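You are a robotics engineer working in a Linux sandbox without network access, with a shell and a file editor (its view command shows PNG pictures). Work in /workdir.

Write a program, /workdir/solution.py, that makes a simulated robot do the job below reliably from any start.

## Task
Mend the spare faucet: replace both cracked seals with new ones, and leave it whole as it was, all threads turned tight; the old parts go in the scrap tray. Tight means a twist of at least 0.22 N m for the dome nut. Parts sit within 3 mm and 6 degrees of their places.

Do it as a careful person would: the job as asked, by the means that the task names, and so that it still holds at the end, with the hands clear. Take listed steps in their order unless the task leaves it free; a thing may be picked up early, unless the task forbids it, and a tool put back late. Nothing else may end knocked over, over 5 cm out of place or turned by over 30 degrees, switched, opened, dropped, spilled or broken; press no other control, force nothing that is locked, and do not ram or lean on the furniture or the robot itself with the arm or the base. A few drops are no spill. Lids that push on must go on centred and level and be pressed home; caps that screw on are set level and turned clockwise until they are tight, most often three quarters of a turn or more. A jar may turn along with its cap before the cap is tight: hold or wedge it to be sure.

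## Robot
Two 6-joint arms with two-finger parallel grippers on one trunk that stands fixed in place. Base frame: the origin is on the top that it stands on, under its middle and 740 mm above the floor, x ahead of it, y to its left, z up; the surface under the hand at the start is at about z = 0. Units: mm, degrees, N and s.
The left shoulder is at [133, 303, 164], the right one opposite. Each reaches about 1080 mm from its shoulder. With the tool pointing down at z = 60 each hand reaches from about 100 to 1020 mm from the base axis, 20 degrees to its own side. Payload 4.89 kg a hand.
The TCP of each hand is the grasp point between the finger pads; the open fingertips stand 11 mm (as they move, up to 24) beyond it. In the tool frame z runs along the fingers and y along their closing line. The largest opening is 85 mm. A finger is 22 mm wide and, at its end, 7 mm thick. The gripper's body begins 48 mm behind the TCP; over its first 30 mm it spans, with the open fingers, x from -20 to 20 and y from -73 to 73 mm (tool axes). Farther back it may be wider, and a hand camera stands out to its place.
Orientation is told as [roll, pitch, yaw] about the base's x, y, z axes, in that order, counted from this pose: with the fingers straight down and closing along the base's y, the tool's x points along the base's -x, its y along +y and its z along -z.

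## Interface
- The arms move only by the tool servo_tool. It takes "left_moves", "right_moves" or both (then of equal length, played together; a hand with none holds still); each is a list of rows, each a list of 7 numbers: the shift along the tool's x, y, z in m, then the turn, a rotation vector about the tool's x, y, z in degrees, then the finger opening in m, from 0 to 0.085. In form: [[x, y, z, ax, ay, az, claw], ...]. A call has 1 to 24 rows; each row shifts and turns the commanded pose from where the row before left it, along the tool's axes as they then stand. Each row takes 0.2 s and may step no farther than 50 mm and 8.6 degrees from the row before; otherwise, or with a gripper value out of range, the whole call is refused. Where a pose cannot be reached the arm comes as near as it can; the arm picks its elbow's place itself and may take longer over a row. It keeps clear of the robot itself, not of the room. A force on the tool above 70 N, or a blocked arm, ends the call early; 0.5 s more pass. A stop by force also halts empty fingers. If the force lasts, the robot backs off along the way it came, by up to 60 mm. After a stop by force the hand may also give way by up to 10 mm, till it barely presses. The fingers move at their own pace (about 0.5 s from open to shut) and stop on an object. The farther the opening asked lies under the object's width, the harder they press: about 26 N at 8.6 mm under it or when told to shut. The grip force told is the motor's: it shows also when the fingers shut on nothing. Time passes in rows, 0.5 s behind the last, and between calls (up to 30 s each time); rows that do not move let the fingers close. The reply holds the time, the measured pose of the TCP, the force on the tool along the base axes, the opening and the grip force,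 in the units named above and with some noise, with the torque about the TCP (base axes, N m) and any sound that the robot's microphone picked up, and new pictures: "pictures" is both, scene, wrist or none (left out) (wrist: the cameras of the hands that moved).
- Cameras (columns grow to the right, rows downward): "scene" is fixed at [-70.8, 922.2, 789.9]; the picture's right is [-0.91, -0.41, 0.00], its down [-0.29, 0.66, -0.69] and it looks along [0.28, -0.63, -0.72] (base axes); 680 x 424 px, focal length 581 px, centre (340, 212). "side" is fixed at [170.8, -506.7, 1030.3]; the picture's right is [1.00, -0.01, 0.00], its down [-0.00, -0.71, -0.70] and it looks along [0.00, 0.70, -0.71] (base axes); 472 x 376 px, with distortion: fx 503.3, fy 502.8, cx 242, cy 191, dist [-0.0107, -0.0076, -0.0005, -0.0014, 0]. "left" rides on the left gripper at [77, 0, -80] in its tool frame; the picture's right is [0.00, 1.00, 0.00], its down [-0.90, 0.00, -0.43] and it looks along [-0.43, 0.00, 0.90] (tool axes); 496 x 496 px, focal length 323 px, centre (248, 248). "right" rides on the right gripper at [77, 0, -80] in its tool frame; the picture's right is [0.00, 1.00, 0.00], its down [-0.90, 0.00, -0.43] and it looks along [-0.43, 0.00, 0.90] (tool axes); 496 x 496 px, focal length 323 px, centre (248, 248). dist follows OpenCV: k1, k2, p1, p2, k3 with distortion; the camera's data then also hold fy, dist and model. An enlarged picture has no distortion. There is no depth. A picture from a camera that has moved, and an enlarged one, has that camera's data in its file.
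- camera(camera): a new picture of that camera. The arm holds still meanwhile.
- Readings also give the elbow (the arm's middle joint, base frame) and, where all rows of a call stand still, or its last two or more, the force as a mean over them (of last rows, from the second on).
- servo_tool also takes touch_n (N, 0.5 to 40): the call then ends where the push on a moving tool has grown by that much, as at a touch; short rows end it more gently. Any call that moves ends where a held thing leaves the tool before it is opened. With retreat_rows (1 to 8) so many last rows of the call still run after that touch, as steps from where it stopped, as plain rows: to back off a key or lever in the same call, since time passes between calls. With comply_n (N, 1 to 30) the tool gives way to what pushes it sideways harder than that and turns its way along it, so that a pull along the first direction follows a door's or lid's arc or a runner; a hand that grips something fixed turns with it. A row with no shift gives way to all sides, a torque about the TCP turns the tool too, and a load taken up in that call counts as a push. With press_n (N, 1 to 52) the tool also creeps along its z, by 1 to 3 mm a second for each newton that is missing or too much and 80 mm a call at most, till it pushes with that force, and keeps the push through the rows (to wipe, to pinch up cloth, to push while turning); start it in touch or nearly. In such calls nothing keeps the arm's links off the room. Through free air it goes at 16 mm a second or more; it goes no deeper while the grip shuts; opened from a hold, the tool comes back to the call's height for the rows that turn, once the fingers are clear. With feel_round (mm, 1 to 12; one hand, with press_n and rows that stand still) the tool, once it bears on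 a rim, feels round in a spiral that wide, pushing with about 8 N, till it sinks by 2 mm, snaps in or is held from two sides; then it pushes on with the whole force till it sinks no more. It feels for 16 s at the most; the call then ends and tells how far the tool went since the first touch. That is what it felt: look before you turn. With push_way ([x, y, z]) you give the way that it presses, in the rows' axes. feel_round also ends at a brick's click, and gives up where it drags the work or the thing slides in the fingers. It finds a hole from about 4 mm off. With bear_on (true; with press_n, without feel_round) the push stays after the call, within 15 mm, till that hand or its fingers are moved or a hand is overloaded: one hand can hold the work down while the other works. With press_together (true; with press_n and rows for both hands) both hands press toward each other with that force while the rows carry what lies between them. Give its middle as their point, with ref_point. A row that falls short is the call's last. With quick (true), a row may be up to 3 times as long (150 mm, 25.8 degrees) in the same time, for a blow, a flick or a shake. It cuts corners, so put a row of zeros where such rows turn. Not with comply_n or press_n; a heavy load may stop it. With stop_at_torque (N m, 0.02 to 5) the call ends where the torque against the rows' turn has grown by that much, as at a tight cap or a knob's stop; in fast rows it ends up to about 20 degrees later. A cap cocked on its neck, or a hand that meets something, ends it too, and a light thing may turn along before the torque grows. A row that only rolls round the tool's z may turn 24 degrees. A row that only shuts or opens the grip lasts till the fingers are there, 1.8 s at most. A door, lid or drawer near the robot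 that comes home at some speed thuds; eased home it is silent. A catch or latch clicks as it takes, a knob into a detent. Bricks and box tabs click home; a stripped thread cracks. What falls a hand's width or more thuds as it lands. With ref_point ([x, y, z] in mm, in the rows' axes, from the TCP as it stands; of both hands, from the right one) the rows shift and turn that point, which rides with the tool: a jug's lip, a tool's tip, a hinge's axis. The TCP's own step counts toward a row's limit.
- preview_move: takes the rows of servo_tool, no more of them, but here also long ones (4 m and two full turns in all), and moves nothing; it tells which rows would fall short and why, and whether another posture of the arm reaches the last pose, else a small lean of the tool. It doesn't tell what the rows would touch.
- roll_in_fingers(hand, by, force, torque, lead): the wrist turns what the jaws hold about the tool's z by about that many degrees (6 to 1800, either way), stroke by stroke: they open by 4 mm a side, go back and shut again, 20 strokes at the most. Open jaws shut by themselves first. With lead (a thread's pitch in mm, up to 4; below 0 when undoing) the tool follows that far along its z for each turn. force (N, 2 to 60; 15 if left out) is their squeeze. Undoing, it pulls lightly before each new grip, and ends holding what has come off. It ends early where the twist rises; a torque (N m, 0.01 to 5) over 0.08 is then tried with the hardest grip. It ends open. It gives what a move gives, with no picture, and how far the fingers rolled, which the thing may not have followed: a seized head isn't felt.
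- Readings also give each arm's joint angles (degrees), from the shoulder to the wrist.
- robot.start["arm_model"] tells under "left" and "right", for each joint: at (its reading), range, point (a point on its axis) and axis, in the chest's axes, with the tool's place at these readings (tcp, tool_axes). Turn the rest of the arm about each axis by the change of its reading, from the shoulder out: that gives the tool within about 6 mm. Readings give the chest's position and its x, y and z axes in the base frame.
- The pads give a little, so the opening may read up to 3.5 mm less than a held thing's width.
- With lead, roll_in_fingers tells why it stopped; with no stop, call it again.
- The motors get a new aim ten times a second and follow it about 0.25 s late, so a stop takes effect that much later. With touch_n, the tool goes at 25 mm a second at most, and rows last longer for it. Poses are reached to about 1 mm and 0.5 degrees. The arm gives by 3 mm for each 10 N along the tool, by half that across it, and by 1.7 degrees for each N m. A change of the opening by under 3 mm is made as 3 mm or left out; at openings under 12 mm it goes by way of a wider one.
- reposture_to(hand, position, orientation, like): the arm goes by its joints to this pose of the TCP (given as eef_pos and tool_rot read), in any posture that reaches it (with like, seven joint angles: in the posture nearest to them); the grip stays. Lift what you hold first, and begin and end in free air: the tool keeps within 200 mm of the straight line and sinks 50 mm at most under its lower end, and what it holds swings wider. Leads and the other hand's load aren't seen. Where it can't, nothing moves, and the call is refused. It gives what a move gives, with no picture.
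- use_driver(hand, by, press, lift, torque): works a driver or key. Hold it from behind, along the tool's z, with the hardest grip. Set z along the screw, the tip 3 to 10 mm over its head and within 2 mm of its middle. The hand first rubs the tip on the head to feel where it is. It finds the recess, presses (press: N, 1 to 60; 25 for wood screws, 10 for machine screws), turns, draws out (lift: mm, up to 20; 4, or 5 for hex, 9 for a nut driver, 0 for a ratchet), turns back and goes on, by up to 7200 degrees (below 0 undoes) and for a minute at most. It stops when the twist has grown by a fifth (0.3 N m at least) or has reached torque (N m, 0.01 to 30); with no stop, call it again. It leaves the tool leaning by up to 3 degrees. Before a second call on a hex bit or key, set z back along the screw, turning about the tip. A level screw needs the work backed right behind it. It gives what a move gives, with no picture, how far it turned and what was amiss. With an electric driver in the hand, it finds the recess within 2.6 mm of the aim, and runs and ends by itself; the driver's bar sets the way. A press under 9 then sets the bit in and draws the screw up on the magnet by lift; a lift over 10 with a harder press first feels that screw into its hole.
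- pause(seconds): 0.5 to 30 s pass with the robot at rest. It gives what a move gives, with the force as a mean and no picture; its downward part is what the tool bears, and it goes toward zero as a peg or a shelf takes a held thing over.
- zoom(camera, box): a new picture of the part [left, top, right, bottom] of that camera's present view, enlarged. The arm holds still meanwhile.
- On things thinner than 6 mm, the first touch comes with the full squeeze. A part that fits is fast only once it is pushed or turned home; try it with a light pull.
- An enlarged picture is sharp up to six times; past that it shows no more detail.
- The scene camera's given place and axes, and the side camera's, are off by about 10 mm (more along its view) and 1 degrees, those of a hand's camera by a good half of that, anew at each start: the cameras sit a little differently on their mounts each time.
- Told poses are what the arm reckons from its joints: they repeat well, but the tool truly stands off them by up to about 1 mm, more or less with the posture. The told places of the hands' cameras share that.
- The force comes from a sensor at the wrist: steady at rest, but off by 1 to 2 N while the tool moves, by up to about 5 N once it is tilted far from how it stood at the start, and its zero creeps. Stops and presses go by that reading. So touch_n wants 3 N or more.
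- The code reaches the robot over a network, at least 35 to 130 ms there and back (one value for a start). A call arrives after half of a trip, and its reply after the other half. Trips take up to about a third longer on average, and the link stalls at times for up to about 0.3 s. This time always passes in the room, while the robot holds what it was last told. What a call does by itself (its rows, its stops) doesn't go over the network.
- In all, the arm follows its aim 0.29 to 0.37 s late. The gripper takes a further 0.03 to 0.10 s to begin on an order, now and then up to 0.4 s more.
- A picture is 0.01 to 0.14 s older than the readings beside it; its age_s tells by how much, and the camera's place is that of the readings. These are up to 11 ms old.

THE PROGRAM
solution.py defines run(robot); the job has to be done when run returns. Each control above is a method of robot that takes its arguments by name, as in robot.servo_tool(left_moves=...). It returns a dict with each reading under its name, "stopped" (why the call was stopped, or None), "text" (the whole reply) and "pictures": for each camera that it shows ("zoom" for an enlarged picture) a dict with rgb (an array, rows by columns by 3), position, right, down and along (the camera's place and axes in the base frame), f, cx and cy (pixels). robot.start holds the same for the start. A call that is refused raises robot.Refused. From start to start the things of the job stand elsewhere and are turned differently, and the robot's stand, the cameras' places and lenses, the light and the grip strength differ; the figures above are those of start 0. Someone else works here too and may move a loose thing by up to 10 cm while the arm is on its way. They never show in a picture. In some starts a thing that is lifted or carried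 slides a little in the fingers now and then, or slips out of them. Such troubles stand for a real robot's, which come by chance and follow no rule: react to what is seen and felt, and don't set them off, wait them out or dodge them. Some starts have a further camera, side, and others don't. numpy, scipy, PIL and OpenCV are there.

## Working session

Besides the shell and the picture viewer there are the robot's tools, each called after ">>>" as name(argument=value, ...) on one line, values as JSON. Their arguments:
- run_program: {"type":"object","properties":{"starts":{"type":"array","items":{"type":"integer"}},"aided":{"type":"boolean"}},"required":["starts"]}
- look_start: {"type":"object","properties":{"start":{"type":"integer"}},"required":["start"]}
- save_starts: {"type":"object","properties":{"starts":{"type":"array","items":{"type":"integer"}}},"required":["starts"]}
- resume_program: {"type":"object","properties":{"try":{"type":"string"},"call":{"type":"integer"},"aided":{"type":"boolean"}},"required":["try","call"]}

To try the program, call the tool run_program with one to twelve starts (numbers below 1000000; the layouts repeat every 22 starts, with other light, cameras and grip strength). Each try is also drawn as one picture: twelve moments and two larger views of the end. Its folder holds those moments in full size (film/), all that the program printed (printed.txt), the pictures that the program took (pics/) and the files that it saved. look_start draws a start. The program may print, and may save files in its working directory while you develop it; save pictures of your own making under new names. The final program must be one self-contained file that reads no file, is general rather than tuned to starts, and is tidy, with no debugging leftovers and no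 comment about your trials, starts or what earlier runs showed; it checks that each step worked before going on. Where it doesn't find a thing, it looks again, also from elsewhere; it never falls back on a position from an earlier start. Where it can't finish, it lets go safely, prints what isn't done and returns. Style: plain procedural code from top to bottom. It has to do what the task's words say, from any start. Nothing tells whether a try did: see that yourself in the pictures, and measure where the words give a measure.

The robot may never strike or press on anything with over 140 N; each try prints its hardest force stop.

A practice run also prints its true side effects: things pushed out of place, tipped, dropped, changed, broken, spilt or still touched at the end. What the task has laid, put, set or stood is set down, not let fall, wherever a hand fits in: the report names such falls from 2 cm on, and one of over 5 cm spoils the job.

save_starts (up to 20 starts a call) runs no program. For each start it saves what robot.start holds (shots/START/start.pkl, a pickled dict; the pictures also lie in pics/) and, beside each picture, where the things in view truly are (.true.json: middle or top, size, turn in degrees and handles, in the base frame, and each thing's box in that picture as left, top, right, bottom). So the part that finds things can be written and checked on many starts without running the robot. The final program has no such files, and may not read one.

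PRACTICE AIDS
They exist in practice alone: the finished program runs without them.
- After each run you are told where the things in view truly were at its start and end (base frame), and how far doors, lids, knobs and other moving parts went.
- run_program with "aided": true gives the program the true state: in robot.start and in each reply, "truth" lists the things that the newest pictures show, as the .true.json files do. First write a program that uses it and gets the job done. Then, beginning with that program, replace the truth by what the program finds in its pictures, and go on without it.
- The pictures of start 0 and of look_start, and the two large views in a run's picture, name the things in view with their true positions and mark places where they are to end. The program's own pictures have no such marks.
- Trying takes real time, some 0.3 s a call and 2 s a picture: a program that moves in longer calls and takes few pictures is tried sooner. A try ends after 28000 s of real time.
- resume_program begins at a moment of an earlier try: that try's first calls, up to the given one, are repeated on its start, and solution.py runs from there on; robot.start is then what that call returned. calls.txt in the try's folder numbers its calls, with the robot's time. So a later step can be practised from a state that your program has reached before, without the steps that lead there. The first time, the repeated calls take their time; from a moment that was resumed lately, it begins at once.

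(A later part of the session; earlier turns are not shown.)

```bash
cd /workdir && sed -n 1,420p src/task.py
```

```text
# ---------------------------------------------------------------- carrying and setting down

def hold_on(name, tilt=0, flip=0, lean=0, reach=17, point=None):
    """The tool's pose in a thing's frame: astride its grip point, tilted about its x axis and leaned along it."""
    kind = KINDS[name]
    axes = turn(Y, -kind.slope) @ turn(X, tilt) @ turn(Y, lean) @ downward(flip)
    return (kind.grip if point is None else point) - reach * axes[:, 2], axes


def usual_hold(name, roll=0):
    """The hold with which a thing is taken up from the table, as it lies at this roll."""
    kind = KINDS[name]
    if roll:
        return hold_on(name, np.sign(roll) * kind.lies[roll].tilts[0] - roll, kind.flips[0])
    return S.spout_hold if name == 'spout' else (23.5 * Z, downward(0))


def load_of(name, hold=None):
    """A thing in the fingers: its shape in the tool's frame, and the roll and hold with which it is set down."""
    hold = hold or usual_hold(name)
    return SimpleNamespace(name=name, shape=placed(KINDS[name].shape, *inverse(hold)), roll=0, hold=hold)


def lift_load(load, step=15):
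    """Lift what the fingers have closed on."""
    S.load = load
    S.room.pop(load.name, None)
    del S.places[load.name][-1:]
    check_load()
    rise(50, step)
    check_load()


def release():
    width, S.load = S.now['left_gripper_width'], None
    fingers(width + 5)
    fingers(width + 13)


def lay_down(pose, slack):
    """Set the load down where it touches, not more than the slack above the pose, and draw the open hand off it."""
    travel(shifted(pose, 50 * Z))
    move(shifted(pose, 24 * Z), 20)
    touched = feel(shifted(pose, 8 * Z), 4, 4) or any(feel(shifted(pose, up * Z), 3, 2) for up in (-8, -30))
    if tool_pose()[0][2] > pose[0][2] + 4:
        touched = feel(shifted(pose, -15 * Z), 9, 2)
    check_load()
    log('laid at', tool_pose()[0][2] - pose[0][2])  # DEV
    if not touched or tool_pose()[0][2] > pose[0][2] + slack:
        raise Trouble(f'the {S.load.name} did not come to rest')
    name = S.load.name
    release()
    if 'seal' in name:
        fingers(44)
    back_off(50)


def park():
    """Set the load down on bare table near the faucet, where the hand has room to take it up again."""
    def room(option):
        frame = lying(load.name, *option, load.roll)
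        body = placed(KINDS[load.name].shape, *frame) + [0, 0, 0, 22]
        apart = gap(body, things) - 10
        if apart < MARGIN or not bare_table(body):
            return -1
        poses = [within(frame, hold) for hold in (load.hold, usual_hold(load.name, load.roll))]
        return min(apart, *(clearance(shifted(pose, up * Z), 54) * (4 if pose[1][2, 2] > -0.9 else 1)
                            for pose in poses for up in (0, 60)))
    load, yaws = S.load, yaws_from_here(30)
    things = np.vstack(list(S.room.values()) + [[[*place, 35]] for place in S.places['new seal']])
    spot, yaw = roomiest([(S.post + reach * heading(way), yaw) for reach in range(140, 400, 30)
                          for way in range(105, -106, -15) for yaw in yaws], room, 45)
    log('park', load.name, spot, yaw)  # DEV
    S.bare[np.linalg.norm(TABLE_CELLS - spot, axis=1) < 25] = False
    lay_down(within(lying(load.name, spot, yaw, load.roll), load.hold), 24)
    note_loose(load.name, spot, yaw, load.roll)


def come_astride(pose):
    """From some way back, bring the open fingers down both sides of a thing."""
    move(drawn_back(pose, 32))
    if feel(pose, 5, 5) and np.linalg.norm(tool_pose()[0] - pose[0]) > 4:
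        raise Trouble('the fingers came down on something')


def roll_over(name, fit):
    """Take up a fallen thing with a tilted hand, and set it down almost a quarter turn nearer to upright.
    Where there is no room for that hand, the thing is only carried to a better place."""
    def pose_for(tilt, lean, yaw, flip):
        return within(lying(name, fit.origin, yaw, fit.roll), hold_on(name, side * tilt - fit.roll, flip, lean))
    kind, lie, side = KINDS[name], KINDS[name].lies[fit.roll], np.sign(fit.roll)
    yaws = yaws_from_here() if fit.roll == 180 else [fit.yaw]
    tilt, lean, _, flip = option = roomiest(
        product((lie.tilts[0], 15, 0, -15), (0, 15, -15), yaws, kind.flips),
        lambda option: min(clearance(drawn_back(pose_for(*option), back), kind.opening, (name,)) for back in (0, 60)),
        MARGIN)
    log('roll over', option)  # DEV
    fingers(kind.opening)
    travel(drawn_back(pose_for(*option), 60))
    come_astride(pose_for(*option))
    fingers(kind.squeeze)
    load = load_of(name, hold_on(name, side * tilt - fit.roll, flip, lean))
    load.roll = fit.roll
    if tilt == lie.tilts[0]:
        load.roll, load.hold = lie.onto, hold_on(name, side * lie.tilts[1] - lie.onto, flip, lean)
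    lift_load(load)
    park()


def find_upright(name, wanted=lambda fit: True):
    for _ in range(5):
        fit = find(name, wanted)
        if fit.roll == 0:
            return fit
        roll_over(name, fit)
    raise Trouble(f'the {name} does not stay upright')


def table_grip(point, height, opening, ignore=(), leans=(0,), reach=0.0):
    """A pose with room for the hand, in which the point 'reach' beyond the TCP is at this height over the place."""
    def room(pose):
        return min(clearance(shifted(pose, up * Z), opening, ignore) for up in (0, 50, 80))
    for lean in leans:
        axes = [downward(yaw, sign * lean) for yaw in yaws_from_here() for sign in ((1, -1) if lean else (1,))]
        poses = [(at_height(point, height) - reach * frame[:, 2], frame) for frame in axes]
        if lean == leans[-1] or max(map(room, poses)) > MARGIN:
            return roomiest(poses, room, 4 * MARGIN)


def get_clear():
    """After a mishap, set down what is held and take the open hand out of the way."""
    for _ in range(3):
        with suppress(Trouble, S.robot.Refused):
            check_load()
            if S.load and not feel(shifted(S.aim, max(0, STUD_TOP + 70 - S.aim[0][2]) * Z), 25, 5):
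                park()
    with suppress(Trouble, S.robot.Refused):
        if S.load:
            S.places[S.load.name].append(at_height(S.aim[0], 0))
            feel((at_height(S.aim[0], 15), S.aim[1]), 4, 5)
    with suppress(Trouble, S.robot.Refused):
        if S.now['left_gripper_force'] > 1.5 or S.load:
            release()
        if S.aim[0][2] < 200:
            back_off(50)
            rise(max(0, 230 - S.aim[0][2]))


# ---------------------------------------------------------------- at the post

def axis_grip(height, yaw, lean=0.0):
    """The pose with the fingertips at this height and the pads, 8 mm from their ends, on the post's axis."""
    axes = downward(yaw, lean)
    return at_height(S.post, height + 8) - (fingertip(40) - 8) * axes[:, 2], axes


def ring_axes(seat, across=None):
    """Upright tool axes with room to take the fingers down the post to this seat, closing across a line if given."""
    def room(axes):
        return min(clearance((at_height(S.post, height), axes), 46, ('post', 'faucet'))
                   for height in (seat + 21, seat + 50, STUD_TOP + 50))
    options = [downward(yaw) for yaw in yaws_from_here()]
    if across is not None:
        options.sort(key=lambda axes: abs(axes[:, 1] @ across))
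    outward = np.cross(Z, heading(bearing(S.post - S.shoulder)))
    return roomiest([turn(outward, lean) @ axes for lean in (0, 2, 4) for axes in options], room, 14)


def come_over(pose):
    travel(shifted(pose, (STUD_TOP + 55 - pose[0][2]) * Z))
    move(shifted(pose, (STUD_TOP + 45 - pose[0][2]) * Z))


def come_round(pose):
    """Bring the open fingers down round the post."""
    come_over(pose)
    if feel(pose, 8, 5):
        raise Trouble('the fingers did not pass down the post')


def leave_post():
    move((at_height(S.aim[0], STUD_TOP + 55), S.aim[1]))


def feel_stack(seat, push=4.0):
    """The height at which the fingertips, straddling the post, come down on what lies round it."""
    fingers(29)
    feel((at_height(S.post, seat - 5 + fingertip(29)), S.aim[1]), push, 4)
    height = tool_pose()[0][2] - fingertip(29)
    log('stack', height)  # DEV
    rise(5)
    return height


def stack_height(seat):
    """How high the parts on the post reach, where that is not below the seat."""
    come_over((S.post, ring_axes(seat)))
    height = feel_stack(seat)
    leave_post()
    return height


def grip_fixed(least, most):
    """Grip something that is fixed, and give way to it along the closing line."""
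    free = rest()
    fingers(0)
    for _ in range(4):
        push = (rest() - free) @ S.aim[1][:, 1]
        if abs(push) < 1.5:
            break
        play([[0, np.clip(push / 7, -3, 3) / 1000, 0, 0, 0, 0]])
    if not holds(least, most):
        raise Trouble('the fingers found no hold on the faucet')


def centre_on_stud():
    """Touch the stud from four sides with what hangs round it, and end midway."""
    point, axes = tool_pose()
    for way in (heading(tool_yaw() + 90), heading(tool_yaw())):
        ends = []
        for side in (1, -1):
            feel((point + side * 7 * way, axes), 3, 1)
            ends.append((tool_pose()[0] - point) @ way)
        log('probe', ends)  # DEV
        point = point + np.mean(ends) * way
        move((point, axes), 2)


def slide_home(height):
    """Take what hangs round the post down it till the tool is at this height. True if it got there."""
    for push in (5, 6, 9, 12):
        feel((at_height(S.aim[0], height - 3), S.aim[1]), push, 3.5)
        log('slid to', tool_pose()[0][2] - height)  # DEV
        if tool_pose()[0][2] < height + 3.5:
            return True
        rise(3)
        centre_on_stud()
    return False


# ---------------------------------------------------------------- the nut

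def grip_nut():
    """Grip the nut on its thread, and learn from that where the post is."""
    grip_fixed(37, 43)
    across = at_height(S.aim[1][:, 1], 0)
    S.post = S.post + (tool_pose()[0] - S.post) @ across * across
    log('post', S.post)  # DEV


def leaned_sweep():
    """The least lean of the tool that lets it turn the nut with the spout at home, and the yaws of that stroke."""
    best = 0, 0, 0
    for lean in (0, 12, -12, 20, -20, 26, -26, 32, -32, 38, -38):
        low, high = clear_sweep(lambda yaw: min(
            clearance(shifted(axis_grip(NUT_FOOT, yaw, lean), up * Z), 54, ('post',)) for up in (0, 50)))
        if high - low > best[2] - best[1]:
            best = lean, low, high
        if high - low >= 60:
            break
    lean, low, high = best
    if high - low < 20:
        raise Trouble('there is no room to turn the nut')
    spare = max(0, high - low - 60) / 2
    return lean, low + spare, high - spare


def swing(angle, pitch=0.0, step=3.0, **options):
    """Turn the tool about the post's axis, anticlockwise from above, and follow a thread of that pitch."""
    angles = np.linspace(0, angle, int(abs(angle) / step) + 2)[1:]
    return follow([swung(S.aim, S.post, part, pitch * part / 360) for part in angles], **options)


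def twist_on_post():
    """The twist about the post's axis that the tool bears."""
    push = rest()
    return S.now['left_torque'][2] + np.cross(tool_pose()[0] - S.post, push)[2] / 1000


def loosen_nut():
    """Ease the nut till the spout can swivel under it."""
    lean, low, high = leaned_sweep()
    log('loosen', lean, low, high)  # DEV
    fingers(62)
    turned = 0
    come_round(axis_grip(NUT_FOOT, low, lean))
    for _ in range(8):
        grip_nut()
        swing(high - low, THREAD_PITCH)
        twists = [abs(twist_on_post()) for _ in range(3)]
        log('twist', twists)  # DEV
        turned += high - low
        fingers(54)
        if turned >= 100 and max(twists) < 0.2:
            return leave_post()
        swing(low - high, step=8)
    raise Trouble('the nut does not come loose')


def nut_sweep():
    """The range of yaws in which the upright hand can turn the nut."""
    low, high = clear_sweep(lambda yaw: clearance(axis_grip(NUT_FOOT + 1, yaw), 54, ('post',)))
    spare = max(0, high - low - 216) / 2
    if high - low < 40:
        raise Trouble('there is no room to turn the nut')
    return low + spare, high - spare


def wind_to(yaw, sweep, height):
    """Open the fingers round the nut and roll them to a new yaw within the sweep."""
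    fingers(54)
    middle = np.mean(sweep)
    roll(wrap(tool_yaw() - middle) + middle - yaw)
    move(axis_grip(height, yaw))


def unscrew_nut():
    low, high = sweep = nut_sweep()
    height = NUT_FOOT + 0.5
    fingers(60)
    come_round(axis_grip(height, low + min(90, high - low)))
    grip_nut()
    for _ in range(int(2000 / (high - low))):
        wind_to(low, sweep, height)
        grip_nut()
        roll(low - high, THREAD_PITCH)
        height += THREAD_PITCH * (high - low) / 360
        if not feel(shifted(S.aim, 4 * Z), 5, 1):
            return lift_load(load_of('nut'), 8)
    raise Trouble('the nut does not come off')


def nut_top():
    """The height at which the shut fingertips come down on the dome."""
    pose = at_height(S.post, NUT_FOOT + NUT_HEIGHT + fingertip(0)), ring_axes(UPPER_SEAT)
    come_over(pose)
    fingers(0)
    if not feel(shifted(pose, -6 * Z), 4, 1):
        raise Trouble('the nut is not on the post')
    height = tool_pose()[0][2] - fingertip(0)
    log('nut top', height, force())  # DEV
    leave_post()
    return height


def take_nut_off():
    if S.failures and stack_height(UPPER_SEAT) < STUD_TOP:
        return find('nut')
    unscrew_nut()
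    park()


def fetch_nut():
    """Take the nut from the table, with a first grip across the second to bring it to the middle of the pads."""
    def room(yaws):
        return min(clearance((at_height(fit.origin, height), downward(yaw)), 60, ('nut',))
                   for yaw in np.linspace(*yaws, 5) for height in (23.5, 85))
    fit = find_upright('nut')
    first, second = roomiest([(yaw, yaw + way) for way in (90, -90, 60, -60, 0) for yaw in yaws_from_here()], room)
    pose = within(lying('nut', fit.origin, first), usual_hold('nut'))
    fingers(60)
    travel(drawn_back(pose, 60))
    check_still_there('nut', fit)
    come_astride(pose)
    fingers(36)
    fingers(60)
    roll(first - second)
    fingers(25)
    lift_load(load_of('nut'))


def run_nut_down(angle, sweep):
    """Turn the nut that the fingers hold on the stud by this angle, in strokes from the high end of the sweep."""
    low, high = sweep
    while angle > 0:
        stuck = roll(min(angle, high - low), press_n=4, stop_at_torque=0.2)
        log('stroke', tool_pose()[0], S.now['left_torque'], force(), bool(S.now['stopped']))  # DEV
        angle = 0 if stuck else angle - (high - low)
        if angle > 0:
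            wind_to(high, sweep, max(tool_pose()[0][2] - fingertip(40), NUT_FOOT + 0.5))
            fingers(0)
    fingers(54)
    leave_post()


def set_nut_on_stud(pose):
    """Bring the nut down to the start of its thread. If it lands on the stud's end, feel round for the way in."""
    def is_on():
        check_load()
        log('nut met the stud at', tool_pose()[0] - pose[0])  # DEV
        return tool_pose()[0][2] < pose[0][2] + 9
    travel(shifted(pose, 40 * Z))
    move(shifted(pose, 18 * Z))
    feel(pose, 4, 1.5)
    if not is_on():
        play([[0] * 6] * 2, press_n=6, feel_round=4)
        S.aim = tool_pose()
        if not is_on():
            raise Trouble('the nut does not go over the stud')
        S.load = None
        fingers(54)
        move((at_height(pose[0], S.aim[0][2]), pose[1]))
        fingers(25)
    S.load = None


def put_nut_on():
    """Run the nut down to about where it was eased to, so that the spout can still swivel."""
    if S.failures and stack_height(UPPER_SEAT) > STUD_TOP:
        take_nut_off()
    fetch_nut()
    sweep = nut_sweep()
    pose, proud = axis_grip(NUT_FOOT + 0.5, sweep[1]), 3.0
    set_nut_on_stud(pose)
    for _ in range(4):
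        run_nut_down(360 * (proud - 0.4) / THREAD_PITCH, sweep)
        proud = nut_top() - S.eased_top
        if proud < 0.9:
```

```bash
cd /workdir && sed -n 421,820p src/task.py
```

```text
            return
        fingers(54)
        come_round(shifted(pose, proud * Z))
        grip_nut()
    raise Trouble('the nut does not run down its thread')


def tighten_nut():
    """Turn the nut in strokes till it has withstood the twist asked for three times."""
    lean, low, high = leaned_sweep()
    fingers(54)
    come_round(axis_grip(NUT_FOOT, high, lean))
    firm = 0
    for _ in range(int(1000 / (high - low))):
        grip_nut()
        resisted = swing(low - high, stop_at_torque=TIGHTEN_TO)
        left = wrap(tool_yaw() - low)
        log('tighten', resisted, left, force())  # DEV
        if resisted:
            swing(-left)
        firm += resisted
        log('  then', [twist_on_post() for _ in range(3)])  # DEV
        fingers(54)
        if firm == 3:
            return leave_post()
        swing(high - low, step=8)
        move(axis_grip(NUT_FOOT, high, lean))
    raise Trouble('the nut does not get tight')


# ---------------------------------------------------------------- the spout

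def plan_spout_lift():
    """The yaw, nearest to its own, and the hold at which the spout can be lifted and leaves the arm room."""
    def room(option):
        note_spout(option[0])
        over = np.sort([clearance(axis_grip(UPPER_SEAT, yaw), 54, ('post', 'spout')) for yaw in range(0, 360, 30)])
        del S.room['spout']
        return min(over[6], *(clearance(within(spout_on_post(HUB_FOOT + up), option[1]), 40, ('post', 'faucet'),
                                        load_of('spout', option[1]).shape) for up in (0, 45, 90)))
    now = S.spout_yaw
    try:
        return roomiest([(S.home + offset, hold_on('spout', lean=lean, reach=9)) for lean in (TUBE_SLOPE, 13)
                         for offset in range(0, 100, 3)], room, 16)
    finally:
        note_spout(now)


def swivel_grip(yaw, tilt, flip):
    """The pose in which the fingers straddle the outer half of the tube, tilted about it."""
    return within((at_height(S.post, HUB_FOOT), turn(Z, yaw)), hold_on('spout', tilt, flip, 0, 10, TUBE_MIDDLE))


def swivel_way(goal):
    """Poses of the fingers round the tube from the spout's present yaw to the goal."""
    now = S.spout_yaw
    yaws = np.linspace(now, now + wrap(goal - now), int(abs(wrap(goal - now)) / 3) + 2)

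    def way(first, last, flip):
        return [swivel_grip(yaw, tilt, flip) for yaw, tilt in zip(yaws, np.linspace(first, last, len(yaws)))]

    def room(option):
        poses, least = way(*option), []
        for index, back in [(0, 50), (-1, 50), (-1, 0)] + [(index, 0) for index in range(0, len(poses), 3)]:
            note_spout(yaws[index])
            least.append(clearance(drawn_back(poses[index], back), 38, ('spout',)))
        note_spout(now)
        return min(least)
    tilts = range(-48, 49, 8)
    options = [(first, last, flip) for first in tilts for last in tilts for flip in (0, 180)
               if abs(first - last) <= abs(yaws[-1] - now)]
    option = roomiest(sorted(options, key=lambda option: abs(option[0]) + abs(option[1])), room, 16)
    log('swivel', now, goal, option, room(option))  # DEV
    return way(*option)


def held_yaw():
    """The yaw of the spout whose tube lies between the pads."""
    point, axes = tool_pose()
    centre = point + 10 * axes[:, 2] - at_height(S.post, HUB_FOOT)
    return bearing(centre + axes[:, 2] * (TUBE_MIDDLE[2] - centre[2]) / axes[2, 2])


def views_of_post():
    return [look_at(S.post + 70 * Z, 300, yaw + 20 * S.failures, tilt) for yaw, tilt in ((0, 15), (-90, 15), (180, -15))]


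def straddle_tube(pose):
    fingers(38)
    travel(drawn_back(pose, 50))
    come_astride(pose)


def feel_spout():
    """The exact yaw of the spout, felt while the nut holds it."""
    if S.failures:
        measure_spout(views_of_post())
    straddle_tube(swivel_way(S.spout_yaw)[0])
    grip_fixed(17, 25)
    note_spout(held_yaw())
    log('felt', S.spout_yaw)  # DEV
    fingers(38)
    back_off(50)
    return S.spout_yaw


def swivel_spout(goal):
    """Turn the loose spout by its tube."""
    if S.failures:
        measure_spout(views_of_post())
    way = swivel_way(goal)
    straddle_tube(way[0])
    fingers(24)
    del S.room['spout']
    try:
        stuck = follow(way[1:], touch_n=20)
        fingers(18)
    finally:
        note_spout(held_yaw())
    log('swivelled', S.spout_yaw, force())  # DEV
    if stuck or not holds(17, 25):
        raise Trouble('the spout does not swivel')
    fingers(38)
    back_off(50)


def take_spout_off():
    """Lift the spout off and lay it aside. After a mishap it may hang anywhere on the post, or be off already."""
    height, dip = HUB_FOOT, SPOUT_SAG
    if S.failures:
        fit = fit_on_post(views_of_post(), KINDS['spout'].lies[0].outline, range(50, 115, 3), range(2, 25, 4))
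        if fit.score < 0.33:
            return find('spout')
        height, dip = fit.height, fit.dip
        note_spout(fit.yaw, height)
    pose = within(spout_on_post(height, dip), S.spout_hold)
    fingers(44)
    travel(drawn_back(pose, 70))
    come_astride(pose)
    fingers(0)
    if not holds(*KINDS['spout'].widths):
        raise Trouble('the fingers found no hold on the spout')
    del S.room['spout']
    S.load = load_of('spout')
    move(within(spout_on_post(height + 1.5), S.spout_hold), 1)
    if feel(within(spout_on_post(STUD_TOP + 5), S.spout_hold), 15, 4):
        check_load()
        raise Trouble('the spout sticks on the post')
    rise(25)
    check_load()
    park()


def fetch_spout():
    """Take the spout with the hold that suits the post. Where there is no room for that, first lay it elsewhere."""
    def room(hold):
        return min(clearance(drawn_back(within(frame, hold), back), 54, ('spout',)) for back in (0, 70))
    others = [hold_on('spout', 0, flip, lean, 9) for lean in (10, 35, -10) for flip in (0, 180)]
    for _ in range(3):
        fit = find_upright('spout')
        frame = lying('spout', fit.origin, fit.yaw)
        hold = roomiest([S.spout_hold] + others, room, MARGIN)
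        fingers(54)
        travel(drawn_back(within(frame, hold), 70))
        check_still_there('spout', fit)
        come_astride(within(frame, hold))
        for opening in (18, 30, 18, 27, 0):
            fingers(opening)
        lift_load(load_of('spout', hold), 10)
        if hold is S.spout_hold:
            return
        park()
    raise Trouble('the spout cannot be taken the right way')


def put_spout_on():
    if S.failures:
        take_spout_off()
    fetch_spout()
    S.spout_yaw = S.lift_yaw
    over = within(spout_on_post(STUD_TOP + 6, 1.5), S.spout_hold)
    travel(shifted(over, 25 * Z))
    move(over, 15)
    move(over)
    log('held', named(S.robot.camera(camera='left').get('truth', []), 'swivel spout'))  # DEV
    if feel(shifted(over, -19 * Z), 3, 1.5):
        raise Trouble('the hub missed the post')
    centre_on_stud()
    if not slide_home(HUB_FOOT + S.spout_hold[0][2]):
        raise Trouble('the spout does not go home')
    check_load()
    S.load = None
    note_spout(S.spout_yaw)
    fingers(44)
    back_off(75)


# ---------------------------------------------------------------- the seals

def pick_ring(name, wanted=lambda fit: True):
    """Take a seal from the table by its outside."""
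    fit = find_upright(name, wanted)
    pose = table_grip(fit.origin, 5, 48, (), (0, 15, 25, 35, 45), fingertip(30) - 5)
    pose = shifted(pose, 11 * np.hypot(*pose[1][:2, 2]) * Z)
    fingers(48)
    travel(shifted(pose, 75 * Z))
    check_still_there(name, fit)
    move(shifted(pose, 18 * Z), 25)
    if feel(shifted(pose, -6 * Z), 3, 2) and tool_pose()[0][2] > pose[0][2] + 4:
        raise Trouble('the fingers did not pass the seal')
    log('table at', tool_pose()[0][2] - pose[0][2], 'lean', np.degrees(np.arccos(-pose[1][2, 2])))  # DEV
    rise(2.8)
    fingers(22.5)
    lift_load(load_of(name, within(inverse(lying(name, fit.origin, tool_yaw())), S.aim)), 20)


def pick_ring_upright(name, wanted=lambda fit: True):
    """A seal that only a leaning hand can reach is first carried to where there is more room."""
    for _ in range(3):
        pick_ring(name, wanted)
        if S.load.hold[1][2, 2] < -0.99:
            return
        park()
    raise Trouble(f'the {name} cannot be taken from above')


def in_tray(tray, point):
    return np.all(np.abs((point - tray.origin) @ turn(Z, tray.yaw))[:2] < TRAY_HALF - 14)


def find_tray():
    """The tray, with the places of the old seals in it."""
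    tray = find('tray')
    tray.seals = [fit.origin for fit in sightings('old seal', tray.views, tray.origin, 60)
                  if in_tray(tray, fit.origin)]
    log('in tray', tray.seals)  # DEV
    return tray


def lay_in_tray(tray):
    """Set the seal down in the tray, beside what lies there and away from the arm's base."""
    spots = [tray.origin + turn(Z, tray.yaw) @ [x, y, 0] for x in (-23, 23) for y in (-6, 6)]
    spot = max(spots, key=lambda spot: (min([40] + [flat_distance(spot, seal) for seal in tray.seals]),
                                        flat_distance(spot, S.shoulder)))
    pose = table_grip(spot, TRAY_FLOOR + RING_HEIGHT / 2, 44, ('tray',), (0, 12, 22, 32, 42), fingertip(18) - 1)
    log('tray lean', np.degrees(np.arccos(-pose[1][2, 2])))  # DEV
    lay_down(shifted(pose, 20 * np.hypot(*pose[1][:2, 2]) * Z), 8)


def scrap_old_seal(seat):
    """Pull the cracked seal off the post and carry it to the tray."""
    foot = stack_height(seat) - RING_HEIGHT if S.failures else seat
    if foot < seat - RING_HEIGHT / 2:
        return gather_old_seals(1 if seat == UPPER_SEAT else 2)
    tray, axes = find_tray(), ring_axes(seat)
    fingers(46)
    come_round((at_height(S.post, max(foot, seat) + 0.3 + fingertip(36)), axes))
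    fingers(0)
    if not holds(32, 39):
        raise Trouble('the fingers found no seal on the post')
    if feel((at_height(S.post, STUD_TOP + 8), axes), 40, 5):
        raise Trouble('the fingers slid off the seal')
    S.load = load_of('old seal')
    follow(line(S.aim, (at_height(S.post, STUD_TOP + 32), axes), 3))
    leave_post()
    check_load()
    lay_in_tray(tray)


def gather_old_seals(count):
    """Make sure that so many old seals lie in the tray, and fetch any that has got elsewhere."""
    for _ in range(count + 1):
        tray = find_tray()
        if len(tray.seals) >= count:
            return
        pick_ring_upright('old seal', lambda fit: not in_tray(tray, fit.origin))
        lay_in_tray(tray)
    raise Trouble('an old seal is not in the tray')


def slip_seal_on(seat):
    """Let the squeezed seal round itself on the stud, and take it down to its seat."""
    over = at_height(S.post, STUD_TOP + fingertip(22) + 5), ring_axes(seat)
    travel(shifted(over, 35 * Z))
    move(over, 18)
    check_load()
    S.load = None
    for opening, depth in ((22.5, 14), (26.5, 17), (30, 20)):
        S.opening = opening
        feel(shifted(over, -depth * Z), 20, 2.5)
        log('wedge', S.now['left_gripper_width'], S.now['left_gripper_force'], force(), bool(S.now['stopped']))  # DEV
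        if S.now['left_gripper_width'] > 32:
            break
    return push_seal_down(seat)


def push_seal_down(seat):
    """Slide the seal between the fingers down the post, and tell how high its top then stands."""
    fingers(30.5)
    if holds(32, 39):
        slide_home(seat + fingertip(36) + 2)
    log('let go at', tool_pose()[0][2] - fingertip(36) - seat, S.now['left_gripper_width'])  # DEV
    fingers(46)
    rise(16)
    top = feel_stack(seat, 8)
    fingers(50)
    leave_post()
    return top


def fit_new_seal(seat):
    top = stack_height(seat) if S.failures else seat
    if top < seat + RING_HEIGHT / 2:
        pick_ring_upright('new seal')
        top = slip_seal_on(seat)
    for _ in range(5):
        if top < seat + RING_HEIGHT / 2:
            S.places['new seal'].append(S.post)
            raise Trouble('the new seal missed the post')
        if top < seat + RING_HEIGHT + 2.5:
            return
        fingers(50)
        come_round((at_height(S.post, top - RING_HEIGHT + fingertip(36)), ring_axes(seat, S.aim[1][:, 1])))
        top = push_seal_down(seat)
    raise Trouble('the new seal does not go home')


# ---------------------------------------------------------------- the job

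def note_spout_home():
    S.home = feel_spout()


def swing_spout_aside():
    """The spout at home bars the arm's way over the post, so it is swivelled aside under the eased nut."""
    S.lift_yaw, S.spout_hold = plan_spout_lift()
    swivel_spout(S.lift_yaw)
    S.eased_top = nut_top()


def close_faucet():
    """Swivel the spout back to where it was, and tighten the nut on it."""
    if S.failures:
        measure_spout(views_of_post())
        loosen_nut()
    swivel_spout(S.home + 1)
    tighten_nut()
    if abs(wrap(feel_spout() - S.home)) > 4:
        raise Trouble('the spout turned with the nut')


JOB = (('take the right arm aside', park_right_arm), ('get the left arm ready', unfold_left_arm),
       ('look over the table', survey), ('find the scrap tray', find_tray),
       ('note where the spout points', note_spout_home), ('ease the dome nut', loosen_nut),
       ('swivel the spout aside', swing_spout_aside), ('take the dome nut off', take_nut_off),
       ('scrap the upper cracked seal', lambda: scrap_old_seal(UPPER_SEAT)), ('take the spout off', take_spout_off),
       ('scrap the lower cracked seal', lambda: scrap_old_seal(LOWER_SEAT)),
       ('fit the lower new seal', lambda: fit_new_seal(LOWER_SEAT)), ('put the spout on', put_spout_on),
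       ('fit the upper new seal', lambda: fit_new_seal(UPPER_SEAT)), ('put the dome nut on', put_nut_on),
       ('tighten the dome nut', close_faucet), ('check the scrap tray', lambda: gather_old_seals(2)),
       ('take the hand away', get_clear))


def attempt(name, step):
    """Do a step, and begin it anew after a mishap. True if it worked."""
    for failures in range(5):
        S.failures = failures
        log('==', name, failures, S.now['time_s'])  # DEV
        try:
            step()
            return True
        except (Trouble, S.robot.Refused) as trouble:
            print(f'Trying to {name}: {trouble}')
            log('TROUBLE', trouble, tool_pose()[0])  # DEV
            get_clear()
    return False


def run(robot):
    S.robot, S.now, S.opening, S.load = robot, robot.start, 85.0, None
    S.room, S.places, S.views = {}, defaultdict(list), []
    S.mount_error, S.bare = np.zeros(6), np.zeros(len(TABLE_CELLS), bool)
    S.shoulder = np.add(robot.start['chest position'], robot.start['arm_model']['left']['point'][0])
    S.aim = tool_pose()
    note_surroundings()
    for index, (name, step) in enumerate(JOB):
        if not attempt(name, step):
            print('Not done:', '; '.join(name for name, _ in JOB[index:]))
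            return
    print('The faucet is mended.')
```

>>> run_program(starts=[142,143,144,145,146,147,148,149], aided=true)

```text
start 142: the program ran to its end; ended at 925 s after 555 calls; force stops 0; side effects: none; picture: runs/074_start142/film.png
truly, at the start (base frame, mm): seal middle [86.0, 200.0, 5.0], turned -116.0 degrees; swivel spout middle [226.0, 455.0, 89.0], turned -114.0 degrees; seal middle [183.0, -100.0, 5.0], turned 30.0 degrees; dome nut middle [255.0, 520.0, 115.0], turned -90.0 degrees; cracked seal middle [255.0, 520.0, 97.0], turned -90.0 degrees; leaflet middle [573.0, 263.0, 133.0], turned -80.0 degrees; spares block middle [250.0, 45.0, 10.0], turned -90.0 degrees; vent cap middle [315.0, -175.0, 8.0], turned -90.0 degrees
truly, at the end (base frame, mm): seal middle [256.0, 520.0, 97.0], turned -116.0 degrees; swivel spout middle [226.0, 455.0, 89.0], turned -114.0 degrees; seal middle [255.0, 520.0, 49.0], turned -27.0 degrees; dome nut middle [255.0, 520.0, 115.0], turned 101.0 degrees; cracked seal middle [189.0, 288.0, 9.0], turned -131.0 degrees; cracked seal middle [225.0, 255.0, 9.0], turned -44.0 degrees; fix scrap top [212.0, 274.0, 4.0], turned -41.0 degrees; scrap tray middle [212.0, 274.0, 11.0], turned -41.0 degrees; spares block middle [250.0, 45.0, 10.0], turned -90.0 degrees; leaflet middle [573.0, 263.0, 133.0], turned -80.0 degrees; seedling pot middle [313.0, -335.0, 24.0], turned -90.0 degrees; seedling pot middle [313.0, -255.0, 24.0], turned -90.0 degrees; pot deck middle [435.0, -325.0, 13.0], turned -90.0 degrees; seedling pot middle [240.0, -375.0, 24.0], turned -90.0 degrees; seedling pot middle [240.0, -295.0, 24.0], turned -90.0 degrees; leaflet middle [629.0, -500.0, 133.0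], turned -90.0 degrees
The faucet is mended.

start 143: the program ran to its end; ended at 1247 s after 736 calls; force stops 0; side effects: none; picture: runs/074_start143/film.png
truly, at the start (base frame, mm): seal middle [345.0, 178.0, 5.0], turned 90.0 degrees; swivel spout middle [226.0, 555.0, 89.0], turned -114.0 degrees; seal middle [392.0, 404.0, 5.0], turned 3.0 degrees; dome nut middle [255.0, 620.0, 115.0], turned -90.0 degrees; cracked seal middle [255.0, 620.0, 97.0], turned -90.0 degrees; fix scrap top [184.0, 312.0, 4.0], turned -84.0 degrees; vent cap middle [315.0, -75.0, 8.0], turned -90.0 degrees; spares block middle [250.0, 145.0, 10.0], turned -90.0 degrees; seedling pot middle [313.0, -155.0, 24.0], turned -90.0 degrees; seedling pot middle [240.0, -115.0, 24.0], turned -90.0 degrees; leaflet middle [571.0, 325.0, 133.0], turned -96.0 degrees; seedling pot middle [240.0, -195.0, 24.0], turned -90.0 degrees; seedling pot middle [313.0, -235.0, 24.0], turned -90.0 degrees; pot deck middle [435.0, -225.0, 13.0], turned -90.0 degrees
truly, at the end (base frame, mm): seal middle [256.0, 620.0, 97.0], turned 60.0 degrees; swivel spout middle [226.0, 555.0, 89.0], turned -115.0 degrees; seal middle [255.0, 619.0, 49.0], turned -28.0 degrees; dome nut middle [255.0, 620.0, 115.0], turned -173.0 degrees; cracked seal middle [186.0, 337.0, 9.0], turned -47.0 degrees; cracked seal middle [192.0, 292.0, 9.0], turned -59.0 degrees; fix scrap top [185.0, 313.0, 4.0], turned -84.0 degrees; scrap tray middle [185.0, 313.0, 11.0], turned -84.0 degrees; spares block middle [250.0, 145.0, 10.0], turned -90.0 degrees; leaflet middle [571.0, 325.0, 133.0], turned -96.0 degrees; leaflet middle [630.0, -400.0, 133.0], turned -90.0 degrees; vent cap middle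 [315.0, -75.0, 8.0], turned -90.0 degrees; seedling pot middle [313.0, -235.0, 24.0], turned -90.0 degrees; propagator trough middle [270.0, -440.0, 30.0], turned -90.0 degrees; seedling pot middle [240.0, -115.0, 24.0], turned -90.0 degrees; seedling pot middle [240.0, -275.0, 24.0], turned -90.0 degrees
Trying to put the spout on: the spout does not go home
Trying to put the spout on: the spout does not go home
Trying to put the spout on: the spout does not go home
The faucet is mended.

start 144: the program ran to its end; ended at 896 s after 577 calls; force stops 0; side effects: none; picture: runs/074_start144/film.png
truly, at the start (base frame, mm): seal middle [175.0, 320.0, 5.0], turned 129.0 degrees; swivel spout middle [226.0, 455.0, 89.0], turned -114.0 degrees; seal middle [31.0, 171.0, 5.0], turned -10.0 degrees; dome nut middle [255.0, 520.0, 115.0], turned -90.0 degrees; cracked seal middle [255.0, 520.0, 97.0], turned -90.0 degrees; fix scrap top [312.0, 261.0, 4.0], turned -94.0 degrees; leaflet middle [598.0, 294.0, 133.0], turned -84.0 degrees; spares block middle [250.0, 45.0, 10.0], turned -90.0 degrees; scrap tray middle [312.0, 261.0, 11.0], turned -94.0 degrees; vent cap middle [315.0, -175.0, 8.0], turned -90.0 degrees
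truly, at the end (base frame, mm): seal middle [255.0, 519.0, 49.0], turned 37.0 degrees; swivel spout middle [226.0, 455.0, 89.0], turned -115.0 degrees; seal middle [256.0, 520.0, 97.0], turned -84.0 degrees; dome nut middle [255.0, 520.0, 115.0], turned -97.0 degrees; cracked seal middle [320.0, 283.0, 9.0], turned -75.0 degrees; cracked seal middle [318.0, 232.0, 9.0], turned -22.0 degrees; fix scrap top [312.0, 259.0, 4.0], turned -94.0 degrees; scrap tray middle [312.0, 259.0, 11.0], turned -94.0 degrees; leaflet middle [598.0, 294.0, 133.0], turned -84.0 degrees; spares block middle [250.0, 45.0, 10.0], turned -90.0 degrees; seedling pot middle [313.0, -335.0, 24.0], turned -90.0 degrees; seedling pot middle [313.0, -255.0, 24.0], turned -90.0 degrees; pot deck middle [435.0, -325.0, 13.0], turned -90.0 degrees; seedling pot middle [240.0, -375.0, 24.0], turned -90.0 degrees; seedling pot middle [240.0, -295.0, 24.0], turned -90.0 degrees; leaflet middle [629.0, -500.0, 133.0], turned -90.0 degrees
The faucet is mended.

start 145: the program ran to its end; ended at 1073 s after 642 calls; force stops 0; side effects: none; picture: runs/074_start145/film.png
truly, at the start (base frame, mm): seal middle [169.0, 367.0, 5.0], turned 100.0 degrees; swivel spout middle [226.0, 555.0, 89.0], turned -114.0 degrees; seal middle [235.0, 278.0, 5.0], turned 71.0 degrees; dome nut middle [255.0, 620.0, 115.0], turned -90.0 degrees; cracked seal middle [255.0, 620.0, 97.0], turned -90.0 degrees; fix scrap top [302.0, 415.0, 4.0], turned 36.0 degrees; leaflet middle [516.0, 275.0, 133.0], turned -91.0 degrees; vent cap middle [315.0, -75.0, 8.0], turned -90.0 degrees; seedling pot middle [313.0, -155.0, 24.0], turned -90.0 degrees
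truly, at the end (base frame, mm): seal middle [255.0, 619.0, 49.0], turned 155.0 degrees; swivel spout middle [227.0, 555.0, 89.0], turned -114.0 degrees; seal middle [256.0, 620.0, 97.0], turned 80.0 degrees; dome nut middle [255.0, 620.0, 115.0], turned 82.0 degrees; cracked seal middle [286.0, 398.0, 9.0], turned -45.0 degrees; cracked seal middle [324.0, 424.0, 9.0], turned 161.0 degrees; fix scrap top [302.0, 415.0, 4.0], turned 36.0 degrees; scrap tray middle [302.0, 415.0, 11.0], turned 36.0 degrees; leaflet middle [516.0, 275.0, 133.0], turned -91.0 degrees; spares block middle [250.0, 145.0, 10.0], turned -90.0 degrees; leaflet middle [630.0, -400.0, 133.0], turned -90.0 degrees; seedling pot middle [313.0, -235.0, 24.0], turned -90.0 degrees; propagator trough middle [270.0, -440.0, 30.0], turned -90.0 degrees; seedling pot middle [240.0, -275.0, 24.0], turned -90.0 degrees; pot deck middle [435.0, -225.0, 13.0], turned -90.0 degrees
Trying to put the spout on: the spout does not go home
Trying to put the dome nut on: the nut is not in the fingers
Trying to put the dome nut on: the nut is not in the fingers
The faucet is mended.

start 146: the program ran to its end; ended at 848 s after 543 calls; force stops 1, the hardest at 70 N; side effects: none; picture: runs/074_start146/film.png
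truly, at the start (base frame, mm): seal middle [212.0, 191.0, 5.0], turned -64.0 degrees; swivel spout middle [226.0, 455.0, 89.0], turned -114.0 degrees; seal middle [346.0, 91.0, 5.0], turned 82.0 degrees; dome nut middle [255.0, 520.0, 115.0], turned -90.0 degrees; cracked seal middle [255.0, 520.0, 97.0], turned -90.0 degrees; fix scrap top [347.0, 335.0, 4.0], turned -90.0 degrees; leaflet middle [552.0, 302.0, 133.0], turned -84.0 degrees; spares block middle [250.0, 45.0, 10.0], turned -90.0 degrees
truly, at the end (base frame, mm): swivel spout middle [226.0, 455.0, 89.0], turned -114.0 degrees; seal middle [256.0, 520.0, 97.0], turned 21.0 degrees; dome nut middle [255.0, 520.0, 115.0], turned -79.0 degrees; cracked seal middle [354.0, 358.0, 9.0], turned -76.0 degrees; cracked seal middle [353.0, 311.0, 9.0], turned -38.0 degrees; fix scrap top [347.0, 335.0, 4.0], turned -90.0 degrees; scrap tray middle [347.0, 335.0, 11.0], turned -90.0 degrees; leaflet middle [552.0, 302.0, 133.0], turned -84.0 degrees; seedling pot middle [313.0, -335.0, 24.0], turned -90.0 degrees; spares block middle [250.0, 45.0, 10.0], turned -90.0 degrees; seedling pot middle [313.0, -255.0, 24.0], turned -90.0 degrees; pot deck middle [435.0, -325.0, 13.0], turned -90.0 degrees; seedling pot middle [240.0, -375.0, 24.0], turned -90.0 degrees; seedling pot middle [240.0, -295.0, 24.0], turned -90.0 degrees; leaflet middle [630.0, -500.0, 133.0], turned -90.0 degrees
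Trying to fit the lower new seal: the new seal is not in the fingers
The faucet is mended.

start 147: the program ran to its end; ended at 1695 s after 699 calls; force stops 0; side effects: none; picture: runs/074_start147/film.png
truly, at the start (base frame, mm): seal middle [347.0, 113.0, 5.0], turned -28.0 degrees; swivel spout middle [226.0, 455.0, 89.0], turned -114.0 degrees; seal middle [103.0, 179.0, 5.0], turned -150.0 degrees; dome nut middle [255.0, 520.0, 115.0], turned -90.0 degrees; fix scrap top [164.0, 304.0, 4.0], turned -179.0 degrees; spares block middle [250.0, 45.0, 10.0], turned -90.0 degrees; leaflet middle [587.0, 252.0, 133.0], turned -99.0 degrees
truly, at the end (base frame, mm): seal middle [347.0, 113.0, 5.0], turned -28.0 degrees; swivel spout middle [315.0, 436.0, 38.0], turned -14.0 degrees; seal middle [255.0, 519.0, 49.0], turned -135.0 degrees; dome nut middle [428.0, 620.0, 14.0], turned -49.0 degrees; cracked seal middle [141.0, 300.0, 9.0], turned 134.0 degrees; cracked seal middle [191.0, 301.0, 9.0], turned -17.0 degrees; fix scrap top [164.0, 304.0, 4.0], turned -179.0 degrees; scrap tray middle [164.0, 304.0, 11.0], turned -179.0 degrees; seedling pot middle [313.0, -335.0, 24.0], turned -90.0 degrees; seedling pot middle [313.0, -255.0, 24.0], turned -90.0 degrees; pot deck middle [435.0, -325.0, 13.0], turned -90.0 degrees; seedling pot middle [240.0, -375.0, 24.0], turned -90.0 degrees; seedling pot middle [240.0, -295.0, 24.0], turned -90.0 degrees; leaflet middle [629.0, -500.0, 133.0], turned -90.0 degrees
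Trying to take the spout off: the spout is not in the fingers
Trying to scrap the lower cracked seal: the fingers did not pass down the post
Trying to scrap the lower cracked seal: the fingers did not pass down the post
Trying to scrap the lower cracked seal: the fingers did not pass down the post
Trying to put the spout on: there is no room for the hand
Trying to put the spout on: there is no room for the hand
Trying to put the spout on: the fingers came down on something
Trying to put the spout on: there is no room for the hand
Trying to put the spout on: there is no room for the hand
Not done: put the spout on; fit the upper new seal; put the dome nut on; tighten the dome nut; check the scrap tray; take the hand away

start 148: the program ran to its end; ended at 913 s after 556 calls; force stops 0; side effects: none; picture: runs/074_start148/film.png
truly, at the start (base frame, mm): seal middle [323.0, 191.0, 5.0], turned 120.0 degrees; swivel spout middle [226.0, 455.0, 89.0], turned -114.0 degrees; seal middle [162.0, 50.0, 5.0], turned 6.0 degrees; dome nut middle [255.0, 520.0, 115.0], turned -90.0 degrees; cracked seal middle [255.0, 520.0, 97.0], turned -90.0 degrees; fix scrap top [181.0, 221.0, 4.0], turned 165.0 degrees; spares block middle [250.0, 45.0, 10.0], turned -90.0 degrees; vent cap middle [315.0, -175.0, 8.0], turned -90.0 degrees; leaflet middle [550.0, 307.0, 133.0], turned -77.0 degrees; scrap tray middle [181.0, 221.0, 11.0], turned 165.0 degrees; seedling pot middle [240.0, -215.0, 24.0], turned -90.0 degrees; seedling pot middle [313.0, -255.0, 24.0], turned -90.0 degrees
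truly, at the end (base frame, mm): seal middle [255.0, 520.0, 49.0], turned 64.0 degrees; swivel spout middle [225.0, 456.0, 89.0], turned -116.0 degrees; seal middle [255.0, 520.0, 97.0], turned -61.0 degrees; dome nut middle [255.0, 520.0, 115.0], turned -126.0 degrees; cracked seal middle [157.0, 223.0, 9.0], turned -149.0 degrees; cracked seal middle [206.0, 208.0, 9.0], turned -26.0 degrees; fix scrap top [181.0, 221.0, 4.0], turned 165.0 degrees; scrap tray middle [181.0, 221.0, 11.0], turned 165.0 degrees; spares block middle [250.0, 45.0, 10.0], turned -90.0 degrees; leaflet middle [550.0, 307.0, 133.0], turned -77.0 degrees; seedling pot middle [313.0, -335.0, 24.0], turned -90.0 degrees; seedling pot middle [313.0, -255.0, 24.0], turned -90.0 degrees; pot deck middle [435.0, -325.0, 13.0], turned -90.0 degrees; seedling pot middle [240.0, -375.0, 24.0], turned -90.0 degrees; seedling pot middle [240.0, -295.0, 24.0], turned -90.0 degrees; leaflet middle [630.0, -500.0, 133.0], turned -90.0 degrees
The faucet is mended.

start 149: the program ran to its end; ended at 872 s after 487 calls; force stops 0; side effects: none; picture: runs/074_start149/film.png
truly, at the start (base frame, mm): seal middle [140.0, 133.0, 5.0], turned 69.0 degrees; swivel spout middle [226.0, 555.0, 89.0], turned -114.0 degrees; seal middle [390.0, 116.0, 5.0], turned 90.0 degrees; dome nut middle [255.0, 620.0, 115.0], turned -90.0 degrees; cracked seal middle [255.0, 620.0, 97.0], turned -90.0 degrees; fix scrap top [229.0, 354.0, 4.0], turned -56.0 degrees; leaflet middle [564.0, 328.0, 133.0], turned -94.0 degrees; vent cap middle [315.0, -75.0, 8.0], turned -90.0 degrees; seedling pot middle [313.0, -155.0, 24.0], turned -90.0 degrees; pot deck middle [435.0, -225.0, 13.0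], turned -90.0 degrees
truly, at the end (base frame, mm): seal middle [256.0, 620.0, 97.0], turned 43.0 degrees; swivel spout middle [226.0, 555.0, 89.0], turned -114.0 degrees; seal middle [255.0, 620.0, 49.0], turned 85.0 degrees; dome nut middle [255.0, 620.0, 115.0], turned 180.0 degrees; cracked seal middle [217.0, 376.0, 9.0], turned -131.0 degrees; cracked seal middle [248.0, 338.0, 9.0], turned -122.0 degrees; fix scrap top [229.0, 354.0, 4.0], turned -56.0 degrees; scrap tray middle [229.0, 354.0, 11.0], turned -56.0 degrees; spares block middle [250.0, 145.0, 10.0], turned -90.0 degrees; leaflet middle [564.0, 328.0, 133.0], turned -94.0 degrees; leaflet middle [630.0, -400.0, 133.0], turned -90.0 degrees; seedling pot middle [313.0, -235.0, 24.0], turned -90.0 degrees; propagator trough middle [270.0, -440.0, 30.0], turned -90.0 degrees; seedling pot middle [240.0, -275.0, 24.0], turned -90.0 degrees; pot deck middle [435.0, -225.0, 13.0], turned -90.0 degrees; vent cap middle [315.0, -75.0, 8.0], turned -90.0 degrees
Trying to put the spout on: the spout is not in the fingers
The faucet is mended.
```

```bash
cd /workdir && cat lg.sh tl.sh; for r in runs/074_start14[2-9]; do echo $r; grep -n -A14 "^# held" $r/trace.txt | grep "^[0-9]*.# " | cut -c1-260 | head -20; done
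```

```text
# usage: lg.sh run from-pattern n : log lines after a pattern
grep '^#' runs/$1*/trace.txt | grep -v '# view\|# post\|# stroke' | sed 's/\.00//g; s/, /,/g' | grep -m1 -A${3:-30} -- "$2" | cut -c1-${4:-170}
# usage: tl.sh run pattern before after [nth]: raw trace round a pattern
f=$(ls runs/$1/trace.txt); n=$(grep -n -- "$2" $f | sed -n ${5:-1}p | cut -d: -f1); sed -n "$((n-$3)),$((n+$4))p" $f | sed 's/, /,/g; s/ T\[[^]]*\]//; s/ q[-0-9.]*//' | cut -c1-${W:-175}
runs/074_start142
417:# held [{name: swivel spout, centre: [306.00, 469.00, 160.00], size: [188.00, 46.00, 78.00], yaw: -44.00, tilt: 2, foot_top_z: [118.00, 201.00]}]
421-# probe [2.76, -3.46]
425-# probe [3.89, -2.55]
428-# slid to 1.40
431-# == fit the upper new seal 0 554.50
runs/074_start143
358:# held [{name: swivel spout, centre: [262.00, 549.00, 159.00], size: [188.00, 46.00, 78.00], yaw: -86.00, tilt: 2, foot_top_z: [117.00, 200.00]}]
362-# probe [3.41, -2.60]
366-# probe [3.73, -2.68]
369-# slid to 9.80
469:# held [{name: swivel spout, centre: [262.00, 546.00, 154.00], size: [188.00, 46.00, 78.00], yaw: -85.00, tilt: 10, foot_top_z: [99.00, 209.00]}]
473-# probe [1.88, 1.00]
477-# probe [6.86, -0.21]
480-# slid to 36.00
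578:# held [{name: swivel spout, centre: [262.00, 549.00, 159.00], size: [188.00, 46.00, 78.00], yaw: -85.00, tilt: 3, foot_top_z: [118.00, 200.00]}]
582-# probe [3.66, -2.17]
586-# probe [3.88, -2.17]
589-# slid to 13.80
687:# held [{name: swivel spout, centre: [262.00, 548.00, 161.00], size: [188.00, 46.00, 78.00], yaw: -86.00, tilt: 2, foot_top_z: [120.00, 202.00]}]
691-# probe [3.70, -3.11]
695-# probe [3.11, -3.18]
698-# slid to 6.60
runs/074_start144
429:# held [{name: swivel spout, centre: [306.00, 470.00, 159.00], size: [188.00, 46.00, 78.00], yaw: -45.00, tilt: 2, foot_top_z: [117.00, 200.00]}]
433-# probe [3.61, -2.48]
437-# probe [3.47, -2.83]
440-# slid to 11.80
runs/074_start145
367:# held [{name: swivel spout, centre: [259.00, 547.00, 157.00], size: [188.00, 46.00, 78.00], yaw: -88.00, tilt: 5, foot_top_z: [109.00, 204.00]}]
371-# probe [3.32, -3.22]
375-# probe [3.92, -2.12]
378-# slid to 25.30
476:# held [{name: swivel spout, centre: [259.00, 547.00, 159.00], size: [188.00, 46.00, 78.00], yaw: -88.00, tilt: 2, foot_top_z: [118.00, 201.00]}]
480-# probe [3.51, -2.82]
484-# probe [2.52, -3.39]
487-# slid to 10.90
runs/074_start146
407:# held [{name: swivel spout, centre: [306.00, 470.00, 161.00], size: [188.00, 46.00, 78.00], yaw: -45.00, tilt: 2, foot_top_z: [119.00, 202.00]}]
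411-# probe [3.32, -2.83]
415-# probe [4.25, -1.77]
418-# slid to 10.70
runs/074_start147
runs/074_start148
382:# held [{name: swivel spout, centre: [305.00, 470.00, 159.00], size: [188.00, 46.00, 78.00], yaw: -45.00, tilt: 2, foot_top_z: [118.00, 200.00]}]
386-# probe [3.61, -2.12]
390-# probe [4.38, -1.76]
393-# slid to 11.80
runs/074_start149
389:# held [{name: swivel spout, centre: [263.00, 549.00, 160.00], size: [188.00, 46.00, 78.00], yaw: -85.00, tilt: 2, foot_top_z: [119.00, 200.00]}]
393-# probe [3.35, -2.74]
397-# probe [3.32, -2.92]
400-# slid to 9.10
```

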